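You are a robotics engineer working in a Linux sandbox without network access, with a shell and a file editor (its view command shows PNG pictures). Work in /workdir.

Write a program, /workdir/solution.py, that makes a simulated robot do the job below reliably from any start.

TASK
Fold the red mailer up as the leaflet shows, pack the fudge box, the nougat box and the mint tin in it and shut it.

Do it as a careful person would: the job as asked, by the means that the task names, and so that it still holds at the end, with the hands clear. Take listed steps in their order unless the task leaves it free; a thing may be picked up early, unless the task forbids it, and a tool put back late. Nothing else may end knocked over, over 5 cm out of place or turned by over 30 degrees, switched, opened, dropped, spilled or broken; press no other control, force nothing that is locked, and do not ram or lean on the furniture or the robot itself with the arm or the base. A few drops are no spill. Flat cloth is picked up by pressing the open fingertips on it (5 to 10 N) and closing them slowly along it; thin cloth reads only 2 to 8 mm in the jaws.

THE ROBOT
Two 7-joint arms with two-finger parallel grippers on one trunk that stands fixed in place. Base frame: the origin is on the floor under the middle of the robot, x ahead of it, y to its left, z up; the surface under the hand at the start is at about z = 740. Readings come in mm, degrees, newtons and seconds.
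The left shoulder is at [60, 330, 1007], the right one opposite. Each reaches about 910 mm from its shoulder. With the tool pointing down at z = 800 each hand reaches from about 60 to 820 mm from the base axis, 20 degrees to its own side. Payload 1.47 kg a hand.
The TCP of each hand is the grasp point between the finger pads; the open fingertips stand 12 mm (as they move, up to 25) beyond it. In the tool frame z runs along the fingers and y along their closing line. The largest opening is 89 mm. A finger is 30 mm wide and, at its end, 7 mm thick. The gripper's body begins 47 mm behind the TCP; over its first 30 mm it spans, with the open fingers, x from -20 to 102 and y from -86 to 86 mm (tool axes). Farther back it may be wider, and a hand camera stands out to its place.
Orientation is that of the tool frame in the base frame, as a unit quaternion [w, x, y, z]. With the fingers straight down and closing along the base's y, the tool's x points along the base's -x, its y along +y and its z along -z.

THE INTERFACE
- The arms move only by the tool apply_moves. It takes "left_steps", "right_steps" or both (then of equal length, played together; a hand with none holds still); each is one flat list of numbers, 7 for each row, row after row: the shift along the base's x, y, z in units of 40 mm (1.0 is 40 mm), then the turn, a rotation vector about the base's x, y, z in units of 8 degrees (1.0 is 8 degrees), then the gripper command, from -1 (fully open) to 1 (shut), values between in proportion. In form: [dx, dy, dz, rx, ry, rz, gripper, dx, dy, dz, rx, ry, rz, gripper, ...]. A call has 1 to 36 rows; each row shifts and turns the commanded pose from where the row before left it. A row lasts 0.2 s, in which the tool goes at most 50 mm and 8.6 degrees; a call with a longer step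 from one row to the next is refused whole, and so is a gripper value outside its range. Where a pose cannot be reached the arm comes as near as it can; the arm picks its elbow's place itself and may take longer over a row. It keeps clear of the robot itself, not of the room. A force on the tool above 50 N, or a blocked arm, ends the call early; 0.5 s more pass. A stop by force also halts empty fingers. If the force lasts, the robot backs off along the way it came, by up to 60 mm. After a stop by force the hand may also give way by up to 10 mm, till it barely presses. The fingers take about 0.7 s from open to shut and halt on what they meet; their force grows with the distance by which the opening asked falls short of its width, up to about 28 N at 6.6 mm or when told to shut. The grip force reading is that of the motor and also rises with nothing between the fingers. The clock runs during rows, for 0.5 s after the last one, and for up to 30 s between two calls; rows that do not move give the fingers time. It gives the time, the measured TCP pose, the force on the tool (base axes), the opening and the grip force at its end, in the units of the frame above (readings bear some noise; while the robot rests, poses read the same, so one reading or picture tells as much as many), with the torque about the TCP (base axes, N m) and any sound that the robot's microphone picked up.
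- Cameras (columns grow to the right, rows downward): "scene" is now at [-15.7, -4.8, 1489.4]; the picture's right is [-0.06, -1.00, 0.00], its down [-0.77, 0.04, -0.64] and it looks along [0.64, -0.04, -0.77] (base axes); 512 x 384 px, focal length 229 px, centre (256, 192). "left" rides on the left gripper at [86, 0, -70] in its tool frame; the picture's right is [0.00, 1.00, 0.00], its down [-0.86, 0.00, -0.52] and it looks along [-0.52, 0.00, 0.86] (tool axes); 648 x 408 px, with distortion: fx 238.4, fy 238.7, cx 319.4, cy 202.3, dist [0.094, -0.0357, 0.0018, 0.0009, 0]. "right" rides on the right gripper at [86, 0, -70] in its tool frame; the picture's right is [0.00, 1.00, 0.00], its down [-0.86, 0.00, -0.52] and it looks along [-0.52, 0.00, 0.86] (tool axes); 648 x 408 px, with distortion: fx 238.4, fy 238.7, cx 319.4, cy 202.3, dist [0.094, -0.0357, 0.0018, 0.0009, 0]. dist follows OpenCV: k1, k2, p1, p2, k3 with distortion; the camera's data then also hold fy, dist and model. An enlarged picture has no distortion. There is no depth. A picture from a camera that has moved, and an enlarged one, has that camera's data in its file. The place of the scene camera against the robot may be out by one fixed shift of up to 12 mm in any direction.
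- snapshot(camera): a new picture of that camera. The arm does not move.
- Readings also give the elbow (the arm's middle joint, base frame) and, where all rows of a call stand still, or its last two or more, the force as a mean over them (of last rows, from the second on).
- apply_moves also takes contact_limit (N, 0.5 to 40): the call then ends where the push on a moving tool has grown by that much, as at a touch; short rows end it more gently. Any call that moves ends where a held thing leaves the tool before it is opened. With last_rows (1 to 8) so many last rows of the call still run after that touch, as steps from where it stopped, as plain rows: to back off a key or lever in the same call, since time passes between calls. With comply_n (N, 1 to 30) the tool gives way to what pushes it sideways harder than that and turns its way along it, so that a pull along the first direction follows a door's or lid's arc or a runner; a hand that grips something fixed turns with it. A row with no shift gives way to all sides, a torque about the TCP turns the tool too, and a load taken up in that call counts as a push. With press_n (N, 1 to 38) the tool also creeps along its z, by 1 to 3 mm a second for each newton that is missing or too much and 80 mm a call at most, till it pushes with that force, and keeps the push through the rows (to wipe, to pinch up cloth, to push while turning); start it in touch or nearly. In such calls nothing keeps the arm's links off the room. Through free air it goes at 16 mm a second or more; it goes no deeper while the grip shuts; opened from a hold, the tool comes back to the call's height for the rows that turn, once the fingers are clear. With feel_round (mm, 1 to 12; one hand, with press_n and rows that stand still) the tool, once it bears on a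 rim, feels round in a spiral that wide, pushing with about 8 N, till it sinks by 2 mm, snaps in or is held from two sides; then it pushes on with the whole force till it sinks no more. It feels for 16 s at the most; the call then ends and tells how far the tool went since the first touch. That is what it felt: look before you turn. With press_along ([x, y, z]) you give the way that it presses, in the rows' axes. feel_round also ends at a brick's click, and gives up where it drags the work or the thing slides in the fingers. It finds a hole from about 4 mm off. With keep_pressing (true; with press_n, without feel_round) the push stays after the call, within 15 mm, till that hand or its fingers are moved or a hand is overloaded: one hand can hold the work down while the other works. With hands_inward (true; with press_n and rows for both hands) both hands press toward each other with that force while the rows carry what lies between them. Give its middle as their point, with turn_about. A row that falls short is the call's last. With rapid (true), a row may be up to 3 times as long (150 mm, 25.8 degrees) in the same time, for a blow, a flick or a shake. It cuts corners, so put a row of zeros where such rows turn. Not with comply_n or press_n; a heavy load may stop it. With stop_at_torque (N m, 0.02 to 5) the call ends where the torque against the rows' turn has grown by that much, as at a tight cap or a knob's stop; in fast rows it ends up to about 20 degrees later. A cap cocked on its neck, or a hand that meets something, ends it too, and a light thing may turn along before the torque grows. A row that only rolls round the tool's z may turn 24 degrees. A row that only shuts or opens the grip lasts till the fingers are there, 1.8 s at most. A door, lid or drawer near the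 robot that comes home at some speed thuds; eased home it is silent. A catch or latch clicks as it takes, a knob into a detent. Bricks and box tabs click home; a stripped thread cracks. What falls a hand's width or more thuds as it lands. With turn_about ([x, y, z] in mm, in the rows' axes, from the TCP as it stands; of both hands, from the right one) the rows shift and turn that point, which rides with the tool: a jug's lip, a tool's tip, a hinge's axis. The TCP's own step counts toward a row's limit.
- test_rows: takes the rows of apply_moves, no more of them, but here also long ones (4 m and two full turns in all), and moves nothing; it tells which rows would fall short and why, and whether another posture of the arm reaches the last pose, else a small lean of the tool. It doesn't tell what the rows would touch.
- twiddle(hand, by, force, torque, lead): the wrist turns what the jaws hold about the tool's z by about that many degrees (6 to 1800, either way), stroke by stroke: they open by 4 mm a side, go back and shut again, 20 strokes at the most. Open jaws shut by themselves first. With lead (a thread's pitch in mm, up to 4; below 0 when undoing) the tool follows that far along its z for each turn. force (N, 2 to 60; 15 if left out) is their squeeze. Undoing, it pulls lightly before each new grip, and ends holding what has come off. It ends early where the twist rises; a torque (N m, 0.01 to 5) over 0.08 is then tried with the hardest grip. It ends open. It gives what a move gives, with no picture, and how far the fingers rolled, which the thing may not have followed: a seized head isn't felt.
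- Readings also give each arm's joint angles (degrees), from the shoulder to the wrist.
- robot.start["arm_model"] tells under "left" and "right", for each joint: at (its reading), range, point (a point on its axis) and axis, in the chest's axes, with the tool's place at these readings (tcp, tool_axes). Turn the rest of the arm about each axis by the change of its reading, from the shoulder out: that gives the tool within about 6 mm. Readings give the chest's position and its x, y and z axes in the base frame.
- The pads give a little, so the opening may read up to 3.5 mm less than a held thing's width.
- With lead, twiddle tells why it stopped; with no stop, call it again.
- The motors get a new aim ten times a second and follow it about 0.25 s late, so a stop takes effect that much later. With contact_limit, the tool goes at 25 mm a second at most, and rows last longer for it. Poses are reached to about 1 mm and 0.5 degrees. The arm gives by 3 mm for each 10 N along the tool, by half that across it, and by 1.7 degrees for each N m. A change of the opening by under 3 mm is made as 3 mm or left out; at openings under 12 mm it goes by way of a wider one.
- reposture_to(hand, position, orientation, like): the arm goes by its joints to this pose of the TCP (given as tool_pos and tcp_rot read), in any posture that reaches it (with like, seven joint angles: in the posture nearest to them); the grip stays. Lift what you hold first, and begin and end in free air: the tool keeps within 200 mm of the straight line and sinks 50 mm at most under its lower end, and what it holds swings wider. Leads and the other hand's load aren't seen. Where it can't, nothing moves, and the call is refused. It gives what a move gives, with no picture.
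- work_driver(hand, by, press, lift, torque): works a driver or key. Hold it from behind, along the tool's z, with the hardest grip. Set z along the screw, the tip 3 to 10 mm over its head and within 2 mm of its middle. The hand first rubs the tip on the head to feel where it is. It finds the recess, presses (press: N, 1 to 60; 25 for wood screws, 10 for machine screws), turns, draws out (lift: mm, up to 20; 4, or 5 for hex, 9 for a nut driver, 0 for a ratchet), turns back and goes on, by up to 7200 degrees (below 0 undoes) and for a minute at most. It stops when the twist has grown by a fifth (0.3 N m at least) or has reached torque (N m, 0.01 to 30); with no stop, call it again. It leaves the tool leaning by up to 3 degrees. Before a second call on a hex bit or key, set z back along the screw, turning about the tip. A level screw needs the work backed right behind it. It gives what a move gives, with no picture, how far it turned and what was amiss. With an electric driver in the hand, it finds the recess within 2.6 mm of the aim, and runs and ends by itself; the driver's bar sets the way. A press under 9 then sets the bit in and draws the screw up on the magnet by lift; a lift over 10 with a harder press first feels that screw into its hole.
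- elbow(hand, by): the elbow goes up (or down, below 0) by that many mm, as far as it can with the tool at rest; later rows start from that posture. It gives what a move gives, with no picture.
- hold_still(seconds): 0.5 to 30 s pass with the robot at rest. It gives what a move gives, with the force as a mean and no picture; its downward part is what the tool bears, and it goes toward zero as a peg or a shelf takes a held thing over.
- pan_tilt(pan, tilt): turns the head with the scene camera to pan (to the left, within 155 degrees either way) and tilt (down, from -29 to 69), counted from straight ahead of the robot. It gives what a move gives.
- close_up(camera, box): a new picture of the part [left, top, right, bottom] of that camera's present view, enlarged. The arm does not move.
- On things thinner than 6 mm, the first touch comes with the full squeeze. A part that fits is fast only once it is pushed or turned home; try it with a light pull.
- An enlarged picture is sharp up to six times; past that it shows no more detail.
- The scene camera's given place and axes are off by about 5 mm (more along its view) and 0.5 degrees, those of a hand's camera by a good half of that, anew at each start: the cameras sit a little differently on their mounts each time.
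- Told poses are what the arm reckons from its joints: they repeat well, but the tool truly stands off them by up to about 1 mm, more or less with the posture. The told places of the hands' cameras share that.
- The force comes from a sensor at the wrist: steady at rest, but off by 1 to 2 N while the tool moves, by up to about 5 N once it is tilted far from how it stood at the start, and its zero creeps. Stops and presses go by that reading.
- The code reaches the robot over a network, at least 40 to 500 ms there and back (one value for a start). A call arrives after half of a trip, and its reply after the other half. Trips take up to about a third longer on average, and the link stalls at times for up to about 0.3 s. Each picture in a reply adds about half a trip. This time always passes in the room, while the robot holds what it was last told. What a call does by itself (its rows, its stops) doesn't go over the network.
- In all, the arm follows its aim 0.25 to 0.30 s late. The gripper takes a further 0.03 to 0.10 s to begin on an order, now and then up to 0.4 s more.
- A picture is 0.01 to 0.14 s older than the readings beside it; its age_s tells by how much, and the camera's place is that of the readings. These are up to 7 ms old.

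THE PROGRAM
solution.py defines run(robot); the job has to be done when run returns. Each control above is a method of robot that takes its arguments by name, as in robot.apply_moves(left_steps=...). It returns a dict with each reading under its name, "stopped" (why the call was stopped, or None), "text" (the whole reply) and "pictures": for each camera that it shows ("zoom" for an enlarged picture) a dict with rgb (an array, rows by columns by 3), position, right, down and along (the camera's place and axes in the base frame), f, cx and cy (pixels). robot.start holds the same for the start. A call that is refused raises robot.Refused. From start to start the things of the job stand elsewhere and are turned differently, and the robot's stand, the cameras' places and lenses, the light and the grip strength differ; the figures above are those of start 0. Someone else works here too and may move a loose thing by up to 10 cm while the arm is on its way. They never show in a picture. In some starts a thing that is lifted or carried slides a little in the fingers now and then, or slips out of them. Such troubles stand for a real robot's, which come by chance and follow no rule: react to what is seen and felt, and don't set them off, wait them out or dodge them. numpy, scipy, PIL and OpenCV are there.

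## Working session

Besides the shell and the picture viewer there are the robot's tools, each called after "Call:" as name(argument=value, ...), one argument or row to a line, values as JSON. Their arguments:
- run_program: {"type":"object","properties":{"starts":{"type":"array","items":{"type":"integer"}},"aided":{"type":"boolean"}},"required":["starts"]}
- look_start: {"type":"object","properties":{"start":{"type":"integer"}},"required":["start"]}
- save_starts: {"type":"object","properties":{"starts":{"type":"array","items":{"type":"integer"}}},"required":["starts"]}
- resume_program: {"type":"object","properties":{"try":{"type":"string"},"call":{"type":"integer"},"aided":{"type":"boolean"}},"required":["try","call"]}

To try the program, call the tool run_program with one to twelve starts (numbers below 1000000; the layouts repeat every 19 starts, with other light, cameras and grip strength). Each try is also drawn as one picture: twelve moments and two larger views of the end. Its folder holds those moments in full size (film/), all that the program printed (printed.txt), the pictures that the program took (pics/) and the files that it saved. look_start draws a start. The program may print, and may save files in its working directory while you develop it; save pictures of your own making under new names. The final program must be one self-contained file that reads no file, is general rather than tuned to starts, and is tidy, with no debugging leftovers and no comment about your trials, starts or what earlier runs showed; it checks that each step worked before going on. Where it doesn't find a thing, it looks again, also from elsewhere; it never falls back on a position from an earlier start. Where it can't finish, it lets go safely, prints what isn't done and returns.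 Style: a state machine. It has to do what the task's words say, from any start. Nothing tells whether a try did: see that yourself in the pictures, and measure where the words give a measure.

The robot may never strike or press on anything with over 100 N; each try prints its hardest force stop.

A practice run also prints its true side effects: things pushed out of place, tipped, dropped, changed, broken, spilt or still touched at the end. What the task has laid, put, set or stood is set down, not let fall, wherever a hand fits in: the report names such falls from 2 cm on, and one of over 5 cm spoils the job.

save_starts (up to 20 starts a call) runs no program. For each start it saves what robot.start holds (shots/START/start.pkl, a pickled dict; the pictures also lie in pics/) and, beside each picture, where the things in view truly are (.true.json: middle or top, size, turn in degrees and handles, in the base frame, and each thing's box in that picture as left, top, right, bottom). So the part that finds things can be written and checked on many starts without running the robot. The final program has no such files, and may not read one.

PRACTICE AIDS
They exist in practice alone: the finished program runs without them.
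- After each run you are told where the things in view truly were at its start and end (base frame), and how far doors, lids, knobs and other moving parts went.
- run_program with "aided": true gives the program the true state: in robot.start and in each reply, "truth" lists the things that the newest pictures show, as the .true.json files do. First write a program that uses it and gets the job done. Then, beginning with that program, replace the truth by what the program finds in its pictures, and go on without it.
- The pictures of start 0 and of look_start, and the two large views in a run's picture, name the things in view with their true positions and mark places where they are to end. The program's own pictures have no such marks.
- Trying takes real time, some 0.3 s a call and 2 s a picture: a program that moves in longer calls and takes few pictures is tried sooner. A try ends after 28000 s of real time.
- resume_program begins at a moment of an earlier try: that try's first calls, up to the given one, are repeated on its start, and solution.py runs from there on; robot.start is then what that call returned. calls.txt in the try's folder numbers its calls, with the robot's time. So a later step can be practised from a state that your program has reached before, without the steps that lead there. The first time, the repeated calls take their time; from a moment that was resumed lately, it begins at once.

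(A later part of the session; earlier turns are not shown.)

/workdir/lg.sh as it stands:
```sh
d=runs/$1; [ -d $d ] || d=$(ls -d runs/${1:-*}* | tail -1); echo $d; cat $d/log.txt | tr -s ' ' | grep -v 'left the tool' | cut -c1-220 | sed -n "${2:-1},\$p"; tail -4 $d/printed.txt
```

```bash
cd /workdir && bash lg.sh 049_start8 | cut -c1-200
```

```text
runs/049_start8
== #0 survey t=0
#12 item fudge box False [455.0, -304.0, 750.0]
#12 item mint tin True (520,-292,-87) err(-1.7,1.2,0.9) z=749.0 tilt=0
#12 item nougat box True (525,245,-10) err(0.1,-0.4,1.0) z=749.0 tilt=0
== #15 find_edge t=23
== #27 align t=67
#32 look (439,17,4.3) sh=0.98 err(0.3,-0.1,0.3) | 0.1s
#38 drift left [-0.9 -1. -1.8] [-0.2 0.2 -0.3]
#38 drift right [-0.7 -0.7 -1.8] [0.4 0.2 0.2]
#41 look (396,-20,-0.0) sh=0.99 err(-0.9,-0.3,-0.0) | 0.1s
== #41 raise_front_wall t=92
#44 look (396,-20,-0.0) sh=0.99 err(-0.8,-0.2,-0.0) fw=0 | 0.2s
#47 press right [-0.6 4.9 21. ] z -0.5
#51 held [-5. 0.1 4. ] [ 0. -4.4 20.8] 28.2 0.0 bw=0 fw=137 lbe=0 lfe=-4 low=0 lwt=0 lid=0 rbe=0 rfe=-4 row=0 rwt=0
#58 look (396,-20,-0.3) sh=0.99 err(-0.3,0.3,-0.3) fw=80 | 0.3s
== #58 raise_back_wall t=130
#61 look (396,-20,-0.3) sh=0.99 err(-0.4,0.1,-0.3) fw=80 bw=0 | 0.3s
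#64 look (396,-20,-0.3) sh=0.99 err(-0.3,0.2,-0.3) fw=80 | 0.3s
#68 grip left 0 2.9 25.4 [ 0. -0.5 0.5] bw=-0 fw=80 lbe=0 lfe=-1 liw=-0 low=0 lwt=0 rfe=-1 riw=-0 row=0 rwt=0
#77 grip left 36 35.8 0.1 [ 0.3 -0.1 0.2] bw=2 fw=80 lbe=0 lfe=-1 low=0 lwt=0 lid=2 rbe=0 rfe=-1 rlw=-2 tf=0
#81 press left [-3.7 4.1 16.5] z 1.0
#85 press left [-4.9 3.9 21.5] z 0.6
#89 press right [ 4.4 1.7 24. ] z -14.8
#91 held [-4.3 3.6 21. ] [ 2.1 -1. 14.6] 51.5 0.0 bw=151 lbe=-38 lfe=-1 liw=0 llw=0 low=0 lwt=-0 rbe=-38 rfe=-1 rlw=-1 row=0
#99 look (394,-19,0.1) sh=0.96 err(-0.0,0.2,0.1) fw=76 bw=89 lid=2 | lbe~-13/-18 rbe~-13/-18 0.5s
== #99 make_room t=210
#102 look (394,-19,0.1) sh=0.96 err(-0.1,0.2,0.1) fw=76 | lbe~-13/-18 rbe~-13/-18 0.2s
#106 grip left 0 2.9 25.0 [0.1 0.1 0.5] bw=89 fw=76 lbe=-18 lfe=-1 liw=0 llw=0 low=0 lwt=-0 lid=1 rfe=-1 rlw=-1
#111 grip left 36 35.8 0.0 [ 0.3 -0.2 0.5] bw=85 fw=75 lbe=-18 lfe=-1 liw=0 llw=0 low=0 lwt=-0 lid=1 rfe=-1 rlw=-1
== #112 fold_left_ears t=227
#113 drift left [-1.2 0.3 -0.2] [-0.3 -0.3 -0.1]
#115 look (450,-20,0.0) sh=0.69 err(-0.2,-0.4,0.0) fw=74 | lbe~-13/-18 0.2s
#119 grip right 0 2.9 25.4 [ 0.2 -0.2 0.3] bw=85 fw=74 lfe=-1 llw=0 lid=1 rbe=-18 rfe=-1 riw=-0 rlw=-1 row=0 rwt=0
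#122 look (451,-22,-0.2) sh=0.77 err(-0.1,-0.6,-0.2) bw=83/84 | rbe~-13/-18 0.2s
#126 held [1.2 0.8 1.1] [-0.6 -1.1 0.4] 0.0 3.2 bw=84 fw=90 lbe=-18 lfe=150 liw=0 llw=0 low=0 lwt=-0 rbe=-18 rfe=-1 row=0
#132 held [-0.8 0.3 1. ] [ 0.8 -0.7 0.7] 0.0 3.2 bw=75 fw=89 lbe=147 lfe=89 liw=0 llw=0 low=0 lwt=0 rfe=-1 row=0 rwt=0
#138 look (451,-22,-0.2) sh=0.80 err(-0.1,-0.7,-0.2) bw=74/75 lfe=84/89 lbe=90/86 | rbe~-13/-18 0.5s
== #138 fold_right_ears t=278
#141 grip right 36 35.8 0.1 [ 0.3 -0.4 0.4] bw=75 fw=74 lbe=86 lfe=89 lid=1 rbe=-18 rfe=-1 riw=-0 rlw=-1 row=0 rwt=0
#146 look (450,-21,-0.1) sh=0.90 err(0.2,-0.7,-0.1) fw=74 | lfe~84/89 0.3s
#150 grip left 0 2.9 25.2 [ 0.1 -0.7 1.2] bw=75 fw=74 lbe=86 lfe=89 liw=0 llw=0 low=0 lwt=0 lid=1 rfe=-1 rlw=-1
#153 look (450,-21,0.3) sh=0.79 err(0.1,0.1,0.3) bw=74/76 | lfe~84/89 0.2s
#157 held [-0.8 0.3 0.8] [ 1.5 -1.1 -0.1] 3.2 0.0 bw=76 fw=90 lbe=86 lfe=89 low=0 lwt=0 rbe=-18 rfe=150 riw=-0 row=0 rwt=0
#163 held [0.5 0.6 1. ] [ 0.4 -1.2 0.6] 3.2 0.0 bw=70 fw=90 lbe=86 lfe=89 low=0 rbe=150 rfe=88 riw=-0 rlw=-1 row=0 rwt=0
#169 look (450,-20,0.2) sh=0.84 err(-0.3,0.6,0.2) bw=69/70 rfe=84/88 rbe=89/88 | lfe~84/89 0.5s
== #169 right_back_wall t=334
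#171 look (450,-21,0.2) sh=0.86 err(-0.3,0.3,0.2) bw=69/70 | lfe~84/89 rfe~84/88 0.3s
#175 held [-1.4 0.1 0.6] [ 2.2 -1.3 -0.6] 3.2 0.0 bw=92 fw=90 lbe=86 lfe=89 low=0 lid=0 rbe=88 rfe=88 rlw=-3 row=0 rwt=0
#178 look (449,-21,0.5) sh=0.81 err(-0.9,0.4,0.5) bw=87/88 | lfe~84/89 rfe~84/88 0.2s
== #178 fold_right_side t=352
#180 look (450,-20,0.3) sh=0.82 err(-0.3,0.7,0.3) bw=87/88 row=-0 | lfe~84/89 rfe~84/88 0.4s
#188 held [-0.3 0.5 6. ] [ 0.3 -0.1 2.6] 2.9 25.6 bw=87 fw=90 lbe=86 lfe=89 low=1 rbe=89 rfe=89 riw=10 rlw=-1 row=84 rwt=84
#191 held [-0.2 0.5 6.1] [ 0. -0.4 4.2] 2.9 16.6 bw=87 fw=90 lbe=86 lfe=89 low=1 rbe=90 rfe=90 riw=8 rlw=-1 row=90 rwt=93
#194 held [-0.5 0.4 7.1] [0. 1.1 1.2] 2.9 44.5 bw=87 fw=90 lbe=86 lfe=89 low=1 rbe=90 rfe=90 riw=27 rlw=-1 row=90 rwt=99
#198 held [-0.8 -0.2 3. ] [-0.1 1.5 1. ] 2.9 30.4 bw=87 fw=90 lbe=86 lfe=89 low=1 rbe=90 rfe=90 riw=54 rlw=-1 row=90 rwt=99
#201 held [ 0.2 -3.7 0.5] [-0.2 3.4 0.8] 2.9 23.0 bw=87 fw=90 lbe=86 lfe=89 low=1 rbe=89 rfe=89 riw=65 rlw=-1 row=89 rwt=96
#204 held [ 0.3 -3.5 1.7] [-0.3 3.6 -1. ] 2.9 14.1 bw=87 fw=90 lbe=86 lfe=89 low=1 rbe=89 rfe=89 riw=107 rlw=-1 row=90 rwt=70
#208 grip right 0 9.3 28.0 [-0.3 -0.1 0.2] bw=87 fw=90 lbe=86 lfe=88 low=1 lwt=1 rbe=90 rfe=90 riw=110 rlw=-1 row=90 rwt=70
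#211 grip right 26 26.2 0.0 [0.2 0.1 0.3] bw=87 fw=90 lbe=86 lfe=88 low=1 lwt=1 rbe=89 rfe=89 riw=102 rlw=-1 row=90 rwt=77
#214 look (450,-19,0.3) sh=0.77 err(-0.6,-0.3,0.3) bw=86/87 row=89 | lfe~84/88 rwt~90/79 riw~90/101 0.4s
#217 heard: click
#217 press right [-4.8 4.5 18.2] z -0.6
#219 held [ 1. 0.7 -0.9] [-5.1 -4.3 18.2] 2.9 0.0 bw=88 fw=90 lbe=86 lfe=88 low=1 lid=0 rbe=90 riw=86 rlw=-1 row=90 rwt=94
== #220 fold_left_side t=414
#223 grip left 36 35.8 0.0 [-0.4 -0.2 0.6] bw=89 fw=90 lbe=86 lfe=88 llw=0 low=0 lwt=1 lid=0 rlw=-1 row=90 rwt=94
#225 drift left [1.9 0.5 3.4] [ 0.1 -0.1 0.7]
#227 look (451,-20,0.2) sh=0.78 err(-0.0,-1.1,0.2) fw=94 | lfe~84/88 rfe~84/89 rwt~90/94 riw~90/85 0.4s
#231 grip right 0 3.2 24.7 [-0.1 -2.2 4.4] bw=89 fw=91 lbe=86 lfe=88 lid=0 rbe=89 rfe=89 riw=85 rlw=-1 row=90 rwt=94
#234 look (450,-21,0.1) sh=0.84 err(-0.7,-1.2,0.1) bw=87/89 low=1 | lfe~84/88 rfe~84/89 riw~90/85 0.3s
#242 held [ 0.3 -0.3 3. ] [ 0.4 -1.9 3.7] 25.6 2.9 fw=90 lbe=89 lfe=89 liw=9 llw=0 low=85 lwt=85 rbe=89 rfe=89 riw=85 row=90 rwt=94
#245 held [-0.6 0.1 4.9] [ 0.5 -1.5 3.4] 17.6 2.9 fw=90 lbe=89 lfe=89 liw=8 llw=0 low=88 lwt=98 rbe=89 rfe=89 riw=85 row=90 rwt=94
#248 held [-0.5 -1.1 2. ] [0.8 0.3 0.9] 44.5 2.9 fw=90 lbe=89 lfe=89 liw=29 llw=0 low=88 lwt=98 rbe=89 rfe=89 riw=85 row=90 rwt=94
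#251 held [ 0.8 -1.4 1. ] [-0.6 -1.1 5.8] 30.7 2.9 fw=90 lbe=89 lfe=89 liw=55 llw=0 low=89 lwt=98 rbe=89 rfe=89 riw=85 row=90 rwt=94
#254 held [ 0. -2.8 0.4] [-0.7 1.9 2.6] 23.0 2.9 fw=90 lbe=89 lfe=89 liw=68 llw=0 low=89 lwt=94 rbe=89 rfe=89 riw=85 row=90 rwt=94
#257 held [ 0.4 -0.8 -1.8] [-0.2 0.5 3.1] 13.1 3.2 fw=90 lbe=89 lfe=89 liw=108 llw=0 low=90 lwt=70 rbe=89 rfe=89 riw=85 row=90 rwt=94
#261 grip left 0 9.3 27.3 [0.4 0. 0.3] bw=89 fw=90 lbe=90 lfe=90 liw=109 low=90 lwt=71 rbe=89 rfe=89 riw=85 rlw=-1 row=90 rwt=94
#264 grip left 26 26.2 0.0 [ 0.2 -0.1 0.5] bw=89 fw=90 lbe=89 lfe=89 liw=102 low=90 lwt=77 rbe=89 rfe=89 riw=85 rlw=-1 row=90 rwt=94
#268 look (452,-21,-0.1) sh=0.83 err(-0.3,-0.3,-0.1) bw=87/89 low=90 | lfe~84/89 lwt~90/78 liw~90/101 rfe~84/89 riw~90/85 0.3s
#271 heard: click
#271 press left [-5.3 3.7 21.6] z -0.1
#273 held [-5.3 4. 21.2] [ 0.9 -1.5 -1.5] 0.0 2.9 fw=90 lbe=90 lfe=90 liw=86 llw=0 low=90 lwt=94 rbe=89 rfe=89 riw=85 row=90 rwt=94
== #274 check_sides t=491
#277 grip right 36 35.8 0.1 [ 0.5 -0.8 -0.1] bw=89 fw=90 llw=0 low=90 lwt=94 lid=0 rbe=89 rfe=89 riw=85 rlw=-1 row=90 rwt=94
#279 drift left [ 0.3 -0.5 -1.9] [0.1 0.2 0.1]
#279 drift right [-0.7 -1.3 0.3] [ 0.4 -0.2 -0.3]
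#281 look (451,-21,0.1) sh=0.90 err(-0.8,0.3,0.1) bw=88 low=89/90 row=88/90 | lfe~84/89 lwt~90/94 liw~90/85 rfe~84/89 riw~90/85 0.6s
== #281 pack t=499
#282 drift right [ 0.9 0.6 -0.7] [-0.1 -0.1 -0.2]
#284 look (452,-22,0.1) sh=0.79 err(-0.5,-0.5,0.1) bw=88 lid=2 | lfe~84/89 lwt~90/94 liw~90/85 rfe~84/89 riw~90/85 0.4s
#284 item fudge box False [455.0, -304.0, 750.0]
#287 item fudge box True (455,-306,76) err(0.4,-1.9,-0.4) z=750.0 tilt=0
#290 item fudge box True (455,-305,75) err(-0.4,-1.4,-0.7) z=750.0 tilt=0
#294 grip right 37 39.7 5.3 [-0.2 0.1 1.2] liw=85 llw=0 low=90 lwt=94 lid=0 rbe=89 riw=85 rlw=-1 row=90 rwt=94 tf=1
#295 carry right touch False grip 4.9 39.7 tip [ 3.7 276.6 37.4]
#300 carry right touch False grip 4.8 39.7 tip [-6.5 41.1 84.1]
#302 carry right touch False grip 4.9 39.7 tip [-4.4 41.5 16.1]
#304 grip right 46 46.1 0.0 [0. 0. 1.] bw=89 fw=90 liw=85 low=90 lwt=94 lid=0 rbe=89 riw=85 rlw=-1 row=90 rwt=94
#307 drift left [ 1.4 -0.9 0.6] [0.4 0. 0. ]
#307 drift right [-0.6 0.2 1.9] [0.1 0.3 0.4]
#310 look (451,-21,0.1) sh=0.83 err(-0.5,-0.3,0.1) bw=88 lid=2 | lfe~84/89 lwt~90/94 liw~90/85 rfe~84/89 riw~90/85 0.4s
#310 item fudge box True (452,-64,-0) err(-0.1,-1.0,-0.2) z=753.0 tilt=0
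#310 room fudge box True [-36.7 37.5 -62.9 -22.4]
== #310 pack t=550
#313 look (452,-21,0.1) sh=0.86 err(-0.4,0.1,0.1) bw=88 lid=2 | lfe~84/89 lwt~90/94 liw~90/85 rfe~84/89 riw~90/85 0.3s
#313 item mint tin False [522.0, -293.0, 749.0]
#315 item mint tin True (521,-292,-89) err(-1.4,0.8,-1.3) z=749.0 tilt=0
#319 grip right 37 40.0 18.1 [-0.3 -0.1 0.8] liw=85 llw=0 low=90 lwt=94 rbe=89 rfe=89 riw=85 rlw=-1 row=90 rwt=94 tf=1
#320 carry right touch False grip 17.7 40.0 tip [ 69. 264.6 36.6]
#325 carry right touch False grip 18.5 40.0 tip [ -5.3 -41. 82.5]
#327 carry right touch False grip 18.4 40.0 tip [ -3.5 -40.8 14. ]
#329 grip right 46 46.1 0.0 [ 0.3 -0.5 0.4] bw=89 fw=90 liw=85 llw=0 low=90 lwt=94 lid=0 rfe=89 riw=85 row=90 rwt=94
#334 look (452,-22,0.4) sh=0.82 err(0.0,-0.6,0.4) bw=89 lid=2/0 | lfe~84/89 lwt~90/94 liw~90/85 rfe~84/89 riw~90/85 0.4s
#334 item mint tin True (456,20,-2) err(-0.4,-0.4,-1.6) z=752.0 tilt=0
#334 room mint tin True [-26.8 34.6 20.1 62.1]
== #334 pack t=588
#335 drift right [ 1.1 -0.1 -0.6] [-0.1 -0.1 -0. ]
#337 look (451,-21,0.1) sh=0.86 err(-0.6,0.4,0.1) bw=88 lid=3 | lfe~84/89 lwt~90/94 liw~90/85 rfe~84/89 riw~90/85 0.3s
#337 item nougat box False [525.0, 245.0, 749.0]
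#339 item nougat box True (525,244,-11) err(0.4,-0.9,-0.3) z=749.0 tilt=0
#341 item nougat box True (526,245,-11) err(0.5,-0.1,0.0) z=749.0 tilt=0
#345 grip left 33 35.5 6.2 [0.3 0.1 0.5] lbe=89 lfe=89 liw=85 llw=0 low=90 lwt=94 lid=0 rlw=-1 row=90 rwt=94 tf=1
#346 carry left touch False grip 6.4 35.5 tip [ 80.5 262.7 40.6]
#351 carry left touch False grip 5.6 35.5 tip [-8.7 -1.6 80.3]
#353 carry left touch False grip 6.6 35.5 tip [-7. -2.2 25.7]
#355 grip left 42 41.9 0.0 [-0.2 0.9 2.4] bw=89 fw=90 lbe=89 lfe=89 liw=85 low=90 lwt=94 lid=0 riw=85 row=90 rwt=94
#358 drift left [-3.5 -0.5 -0.7] [-0.3 -0. -0.1]
#360 look (451,-22,0.2) sh=0.79 err(-0.7,-1.2,0.2) bw=88 lid=2 | lfe~84/89 lwt~90/94 liw~90/85 rfe~84/89 riw~90/85 0.4s
#360 item nougat box True (450,-24,0) err(-0.3,-2.6,-0.7) z=752.0 tilt=0
#360 room nougat box True [-39.7 36.4 -19.5 16.7]
== #360 fold_flap t=635
#363 look (452,-22,0.2) sh=0.80 err(-0.2,-0.9,0.2) bw=88 lid=2 | lfe~84/89 lwt~90/94 liw~90/85 rfe~84/89 riw~90/85 0.3s
#367 grip left 0 2.9 25.4 [-0.4 -0.4 1.3] bw=89 fw=90 lbe=89 lfe=89 liw=85 llw=0 low=90 lwt=94 lid=1 rlw=-1 tf=1
#377 grip right 50.0 49.6 0.0 [ 0.8 -0.7 -0.5] bw=90 liw=85 llw=-0 low=90 lwt=94 lid=0 riw=85 rlw=70 row=90 rwt=94 tf=60
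#380 held [0.8 0.1 1.2] [-0.3 -1.6 -0.8] 2.9 12.5 liw=85 llw=-0 low=90 lwt=94 lid=0 rfe=89 riw=85 rlw=162 row=90 rwt=94 tf=60
#383 grip left 20 19.8 0.0 [-0.6 -0.6 1. ] bw=90 liw=85 llw=-0 low=90 lwt=94 lid=0 riw=85 rlw=95 row=90 rwt=94 tf=60
#387 look (454,-21,0.0) sh=0.86 err(-0.1,-0.3,0.0) bw=90 lid=-0 flap=59/60 rw=94/95 | lfe~84/89 lwt~90/94 liw~90/85 rfe~84/89 riw~90/85 0.7s
== #387 fold_wings t=687
#388 drift right [ 0.4 -0.5 -1. ] [ 0.2 -0.1 -0. ]
#390 look (454,-22,0.0) sh=0.89 err(-0.5,-0.6,0.0) bw=90 lid=0 lw=-6/-0 | lfe~84/89 lwt~90/94 liw~90/85 rfe~84/89 riw~90/85 0.6s
#393 press right [-0.7 5.2 15.3] z 0.5
#400 grip left 50.0 49.9 0.0 [-0.4 -0.6 1.3] bw=91 fw=90 lbe=89 llw=13 lwt=94 lid=2 riw=85 rlw=95 row=90 rwt=94 tf=60
#403 held [-0.4 -0.3 1.1] [ 0.7 -0.9 -0.2] 12.2 68.5 bw=91 fw=90 lbe=89 llw=13 lwt=94 lid=2 riw=85 rlw=95 row=90 rwt=94 tf=60
#406 drift right [-1. 3.7 7.2] [ 0.7 -0.1 0.8]
#408 look (436,-33,5.5) sh=0.25 err(13.4,5.5,-13.5) bw=87 lid=14/2 lw=95/13 | lwt~90/94 liw~90/85 rfe~84/89 riw~90/85 0.6s
#408 look (423,-39,19.2) sh=0.92 err(-0.0,-0.1,0.2) bw=91 lid=2/2 lw=11/13 | lwt~90/94 liw~90/85 rfe~84/89 riw~90/85 0.7s
#408 FAIL Trouble('the left wing stands at 11 degrees')
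== #410 fold_wings t=731
#413 look (423,-39,19.2) sh=0.96 err(0.1,-0.1,0.2) bw=91 lid=2/2 lw=11/13 | lwt~90/94 liw~90/85 rfe~84/89 riw~90/85 0.7s
#416 press right [-2.2 2.5 14.7] z 0.4
#418 JOINT left [ -74 106 61 158 -10 -18 -116]
#422 grip left 50.0 49.9 0.1 [-0.6 -0.3 1.3] bw=90 fw=90 liw=85 llw=71 low=90 lwt=94 lid=-1 riw=85 rlw=95 row=90 rwt=94
#425 held [-0.9 -0.2 1.6] [-0.6 -1.7 14.3] 12.2 70.1 bw=90 liw=85 llw=165 low=90 lwt=94 lid=0 riw=85 rlw=95 row=90 rwt=94 tf=60
#428 drift left [ 1.4 0.8 -0.8] [ 0.1 -0.1 0.1]
#430 look (422,-39,20.4) sh=0.96 err(-0.4,0.0,0.4) bw=90 lid=-0/-0 lw=96/96 | lwt~90/94 liw~90/85 rfe~84/89 riw~90/85 0.6s
== #430 shut_lid t=769
#433 look (421,-39,20.3) sh=0.95 err(-0.5,0.1,0.3) bw=90 lid=1/-0 flap=59/60 | lwt~90/94 liw~90/85 riw~90/85 0.5s
#436 JOINT left [ -83 106 51 161 -12 -14 -119]
#436 press left [ 0.9 0.7 13.4] z 0.0
#442 held [ 0.5 -0.1 13. ] [0.4 0.4 5.7] 69.4 35.2 bw=91 fw=90 liw=85 llw=96 low=90 lwt=94 lid=20 riw=85 rlw=95 rwt=94 tf=110
#445 held [ 0.3 0.9 12.8] [-0.3 0. 4.4] 69.4 35.2 bw=91 fw=90 liw=85 llw=96 low=90 lwt=94 lid=40 riw=85 rlw=95 rwt=94 tf=117
#448 held [ 0.4 0.7 13. ] [-2.2 0. 3.1] 69.4 38.1 bw=91 fw=90 liw=85 llw=96 low=90 lwt=94 lid=51 riw=85 rlw=95 rwt=94 tf=116
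#451 held [ 0.2 0.6 12.9] [1.6 1.8 2.5] 69.4 37.8 bw=91 fw=90 liw=85 llw=96 low=90 lwt=94 lid=59 riw=85 rlw=95 rwt=94 tf=114
#455 held [-0.7 -0.3 1.4] [0.9 1.1 3.1] 69.1 33.9 bw=91 fw=90 liw=85 llw=96 low=90 lwt=94 lid=69 riw=85 rlw=95 rwt=94 tf=110
#459 held [-0.5 0.3 1. ] [ 1.7 -2.7 14.2] 69.1 75.2 bw=91 fw=89 liw=85 llw=96 low=90 lwt=94 lid=92 riw=85 rlw=95 rwt=94 tf=88
#461 JOINT left [-102 94 50 169 -13 1 -117]
#462 drift left [-0.4 -1.5 7.1] [-1.2 0. -0.3]
#465 look (418,-40,20.4) sh=0.92 err(-0.4,-0.3,0.4) lid=90/92 | lwt~90/94 liw~90/85 riw~90/85 0.3s
END #465 t=827 bw=91 fw=89 liw=85 llw=96 low=90 lwt=94 lid=92 riw=85 rlw=95 row=90 rwt=94 tf=88
fold wings: the left wing stands at 11 degrees
The mailer is folded, packed and shut.
```

```bash
cd /workdir && for s in 6 12 1 16 13 9 8 7; do echo "--- $s"; grep -E 'STOP|FAIL|JOINT|GAP|==' runs/049_start$s/log.txt | awk '/==/{st=$3; next}{print st, $0}' | cut -c1-140; done
```

```text
--- 6
raise_back_wall #109 STOP stopped in row 4 (right hand): the held thing left the tool; the commanded pose is now the
fold_right_side #210 STOP stopped in row 3 (right hand): the held thing left the tool; the commanded pose is now the
fold_right_side #220 STOP stopped in row 1 (right hand): the held thing left the tool; the commanded pose is now the
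fold_left_side #251 JOINT left [-104   79   83  133  -48   64 -166]
fold_left_side #271 STOP stopped in row 2 (left hand): the held thing left the tool; the commanded pose is now the 
pack #334 JOINT right [ -82   10   95  154    9   16 -175]
shut_lid #441 STOP stopped in row 2 (left hand): the held thing left the tool; the commanded pose is now the 
--- 12
raise_back_wall #99 STOP stopped in row 4 (left hand): the held thing left the tool; the commanded pose is now the 
fold_right_side #171 JOINT right [-106   77   83  131  -46   64 -168]
fold_right_side #173 JOINT right [-102   78   76  134  -52   56 -165]
fold_right_side #194 STOP stopped in row 1 (right hand): the held thing left the tool; the commanded pose is now the
fold_left_side #247 STOP stopped in row 1 (left hand): the held thing left the tool; the commanded pose is now the 
pack #304 JOINT right [-112   48   84  144  -49   42 -167]
shut_lid #394 JOINT left [-56 106  69 129 -18  13 -98]
--- 1
raise_front_wall #44 JOINT right [-89   1 163 157 -71  36  47]
raise_back_wall #93 STOP stopped in row 3 (right hand): the held thing left the tool; the commanded pose is now the
make_room #101 JOINT right [-108   14  166  155  -28   34   -8]
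fold_right_side #199 STOP stopped in row 2 (right hand): the held thing left the tool; the commanded pose is now the
fold_left_side #246 STOP stopped in row 3 (left hand): the held thing left the tool; the commanded pose is now the 
fold_left_side #256 STOP stopped in row 1 (left hand): the held thing left the tool; the commanded pose is now the 
pack #313 JOINT right [-113   26  101  160  -25   22 -168]
fold_wings #396 STOP stopped in row 4 (left hand): the held thing left the tool; the commanded pose is now the 
shut_lid #422 STOP stopped in row 2 (left hand): the held thing left the tool; the commanded pose is now the 
--- 16
raise_back_wall #99 STOP stopped in row 3 (left hand): the held thing left the tool; the commanded pose is now the 
fold_right_side #200 STOP stopped in row 3 (right hand): the held thing left the tool; the commanded pose is now the
fold_right_side #210 STOP stopped in row 1 (right hand): the held thing left the tool; the commanded pose is now the
fold_left_side #261 STOP stopped in row 2 (left hand): the held thing left the tool; the commanded pose is now the 
pack #321 STOP stopped in row 4 (right hand): the held thing left the tool; the commanded pose is now the
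pack #322 FAIL Trouble('the mint tin is not in the jaws')
--- 13
raise_back_wall #101 STOP stopped in row 3 (right hand): the held thing left the tool; the commanded pose is now the
fold_right_side #197 STOP stopped in row 1 (right hand): the held thing left the tool; the commanded pose is now the
fold_left_side #250 STOP stopped in row 1 (left hand): the held thing left the tool; the commanded pose is now the 
pack #307 STOP stopped in row 4 (right hand): the held thing left the tool; the commanded pose is now the
pack #308 FAIL Trouble('the mint tin is not in the jaws')
pack #327 STOP stopped in row 10 (right hand): the held thing left the tool; the commanded pose is now th
pack #328 FAIL Trouble('the mint tin is not in the jaws')
shut_lid #452 STOP stopped in row 2 (left hand): the held thing left the tool; the commanded pose is now the 
--- 9
fold_right_side #218 STOP stopped in row 1 (right hand): the held thing left the tool; the commanded pose is now the
fold_left_side #249 JOINT left [-103   79   83  131  -48   65 -166]
fold_left_side #251 JOINT left [ -99   80   77  134  -54   57 -163]
fold_left_side #269 STOP stopped in row 2 (left hand): the held thing left the tool; the commanded pose is now the 
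--- 8
raise_back_wall #94 STOP stopped in row 4 (left hand): the held thing left the tool; the commanded pose is now the 
fold_right_side #195 STOP stopped in row 3 (right hand): the held thing left the tool; the commanded pose is now the
fold_right_side #205 STOP stopped in row 1 (right hand): the held thing left the tool; the commanded pose is now the
fold_left_side #258 STOP stopped in row 1 (left hand): the held thing left the tool; the commanded pose is now the 
fold_wings #395 STOP stopped in row 11 (right hand): the held thing left the tool; the commanded pose is now th
fold_wings #408 FAIL Trouble('the left wing stands at 11 degrees')
fold_wings #418 JOINT left [ -74  106   61  158  -10  -18 -116]
shut_lid #436 JOINT left [ -83  106   51  161  -12  -14 -119]
shut_lid #452 STOP stopped in row 2 (right hand): the held thing left the tool; the commanded pose is now the
shut_lid #461 JOINT left [-102   94   50  169  -13    1 -117]
--- 7
fold_right_side #218 STOP stopped in row 1 (right hand): the held thing left the tool; the commanded pose is now the
fold_left_side #248 JOINT left [-103   72   82  138  -45   56 -166]
fold_left_side #271 STOP stopped in row 1 (left hand): the held thing left the tool; the commanded pose is now the 
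```

```bash
cd /workdir && sed -n '390,404p;448,456p' runs/049_start8/calls.txt | cut -c1-260
```

```text
390 689.2 s snapshot
391 691.8 s apply_moves
392 693.5 s apply_moves
393 695.8 s apply_moves
394 698.5 s apply_moves
395 701.9 s apply_moves
396 704.9 s apply_moves
397 707.2 s apply_moves
398 708.5 s apply_moves
399 709.4 s apply_moves
400 709.6 s snapshot
401 713.5 s apply_moves
402 718.1 s hold_still
403 718.3 s snapshot
404 721.3 s apply_moves
448 797.5 s snapshot
449 799.1 s apply_moves
450 800.3 s hold_still
451 800.4 s snapshot
452 802.4 s apply_moves
453 804.0 s apply_moves
454 805.1 s hold_still
455 805.3 s snapshot
456 807.3 s apply_moves
```

```bash
cd /workdir; ls pics | head -30; grep -h 'STOP' runs/049_start8/log.txt | head -1; cat sim.py | head -80
```

```text
all_scene.png
m.png
r.png
#94 STOP stopped in row 4 (left hand): the held thing left the tool; the commanded pose is now the 
"""Offline run of the job on the kinematic fake: joint margins, reach, hand gaps."""
import sys,json,glob
for f in('core','vision','job'): exec(open(f'src/{f}.py').read())
d=open('src/dev.py').read(); exec(d[d.index('def hand_boxes'):d.index('class Spy')])
from fake import *
E=[425,265,468,412,375,478,268,388,315,360,420,262,428,378,315,412,320,268,378]
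def truth(s):
    T={}
    for f in glob.glob(f'shots/{s}/pics/*.true.json'):
        for t in json.load(open(f))['things']: T[t['name']]=t
    return T
def simulate(s):
    global fit,search_mailer
    F=Fake(s); T=truth(s); m=T['red mailer']; J=Job(F); A=J.arms
    true=dict(x=m['centre'][0],y=m['centre'][1],z=740.,yaw=m['yaw']+90)
    J.snap=lambda c:None
    search_mailer=lambda *a:(dict(true),1); fit=lambda v,sh,t,g,*a:(g,1)
    J.measure=lambda g,cr:({**{c:0. for c in cr},**g},1)
    done=[]; p0=J.place; n0=J.nudge
    J.place=lambda it:(p0(it),done.append(it)); J.nudge=lambda it:(n0(it),done.append(it))
    r0=A.read; A.read=lambda h,w:np.array(25.) if w=='grasp_force' else r0(h,w)
    def isearch(it):
        def f(views,around,reach):
            t=T[it.name]
            if reach[0]>30: it.state=dict(x=t['centre'][0],y=t['centre'][1],z=740.,yaw=t['yaw']); return True
            if it in done: it.state={**J.mailer,'z':742.5,'x':J.mailer['x']+(3 if done.count(it)>1 else -8),'y':J.mailer['y']+43*it.slot}
            return it in done
        return f
    for it in J.items: it.search=isearch(it)
    def press(hand,pose,by,frame=None): J.go(hand,[pose.moved((0,0,10)),pose.moved(by)],frame,step=5)
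    J.press=press
    g0=A.grip
    def grip(h,o): g0(h,o); return max(o,3)
    A.grip=grip
    def feel(hand,frame):
        J.go(A.other(hand),LOOK.moved((50,0,0)),frame)
        p=Pose((-190,100,-14),tool(-90),0); J.go(hand,[p.moved((0,0,100)),p,p.moved((40,0,0)),p.moved((30,0,100))],frame); return np.array([E[s]-frame.origin[0],100,0])
    J.feel_edge=feel
    state='survey'
    while state!='done':
        F.tag=state; nxt=getattr(J,state)()
        if state=='fold_right_side': J.mailer['back wall']=89.
        if state=='fold_left_ears': J.mailer['back wall']=70.
        state=nxt
    return F,J
LO=np.array([-175,-116,-175,40,-175,-95,-175]); HI=np.array([175,118,175,172,175,178,175])
if __name__=='__main__':
  gaps='g' in sys.argv
  for s in [int(a) for a in sys.argv[1:] if a!='g'] or range(19):
    F,J=simulate(s); out={}
    for k,(tag,tr) in enumerate(F.trace):
        for h,(q,p,R,op,err) in tr.items():
            mg=np.minimum(q-LO,HI-q); o=out.setdefault((tag,h[0]),dict(m=999,e=0,r=999,z=9999,w=999))
            if mg.min()<o['m']: o['m']=mg.min(); o['j']=f'q{mg.argmin()+1}={q[mg.argmin()]:.0f}'
            o['e']=max(o['e'],err); P=F.arm[h].fk(q)[2]
            o['r']=min(o['r'],np.hypot(*(P[4]-P[0])[:2])); o['z']=min(o['z'],P[3][2],P[4][2]); o['w']=min(o['w'],abs(q[5]))
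        if gaps and k%4==0:
            g=hand_gap(*[(t[1],t[2],t[3]) for t in tr.values()]); o=out[tag,'l']; o['g']=min(o.get('g',999),g)
    print(s,np.round(J.bench.origin[:2]),f'{F.clock:.0f}s',' | '.join(f"{t} {h} "+' '.join([o['j']]*int(o['m']<6)+[f"ERR{o['e']:.0f}"]*int(o['e']>1)+[f"r{o['r']:.0f}"]*int(o['r']<130)+[f"z{o['z']:.0f}"]*int(o['z']<810)+[f"gap{o.get('g',0):.0f}"]*int(o.get('g',99)<10)) for (t,h),o in out.items() if o['m']<6 or o['e']>1 or o['r']<130 or o['z']<810 or o.get('g',99)<10),flush=True)
```

```bash
cd /workdir && ls runs | head -60; ls runs/00*/pics | head -40
```

```text
002_start5
003_start5
004_start5
005_start4
006_start4
007_start7
008_start7
009_start7
010_start7
011_start7
012_start7
013_start7
014_start4
015_start4
016_start4
017_start4
018_start4
019_start4
020_start11
021_start4
022_start4
023_start4
024_start4
025_start4
026_start4
027_start4
028_start4
029_start4
030_start4
031_start4
032_start4
033_start4
034_start4
035_start17
035_start5
036_start17
037_start17
038_start17
039_start17
040_start17
041_start17
042_start17
043_start12
043_start4
043_start5
043_start6
044_start1
044_start10
044_start12
044_start13
044_start16
044_start4
044_start5
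044_start6
045_start5
046_start5
047_start1
047_start10
047_start12
047_start13
runs/002_start5/pics:
000_left.json
000_left.png
000_right.json
000_right.png
000_scene.json
000_scene.png
001_zoom.json
001_zoom.png
002_zoom.json
002_zoom.png
003_zoom.json
003_zoom.png
004_zoom.json
004_zoom.png
005_zoom.json
005_zoom.png
006_zoom.json
006_zoom.png

runs/003_start5/pics:
000_left.json
000_left.png
000_right.json
000_right.png
000_scene.json
000_scene.png
002_right.json
002_right.png
003_zoom.json
003_zoom.png
004_zoom.json
004_zoom.png
005_zoom.json
005_zoom.png
008_right.json
008_right.png
009_zoom.json
009_zoom.png
```

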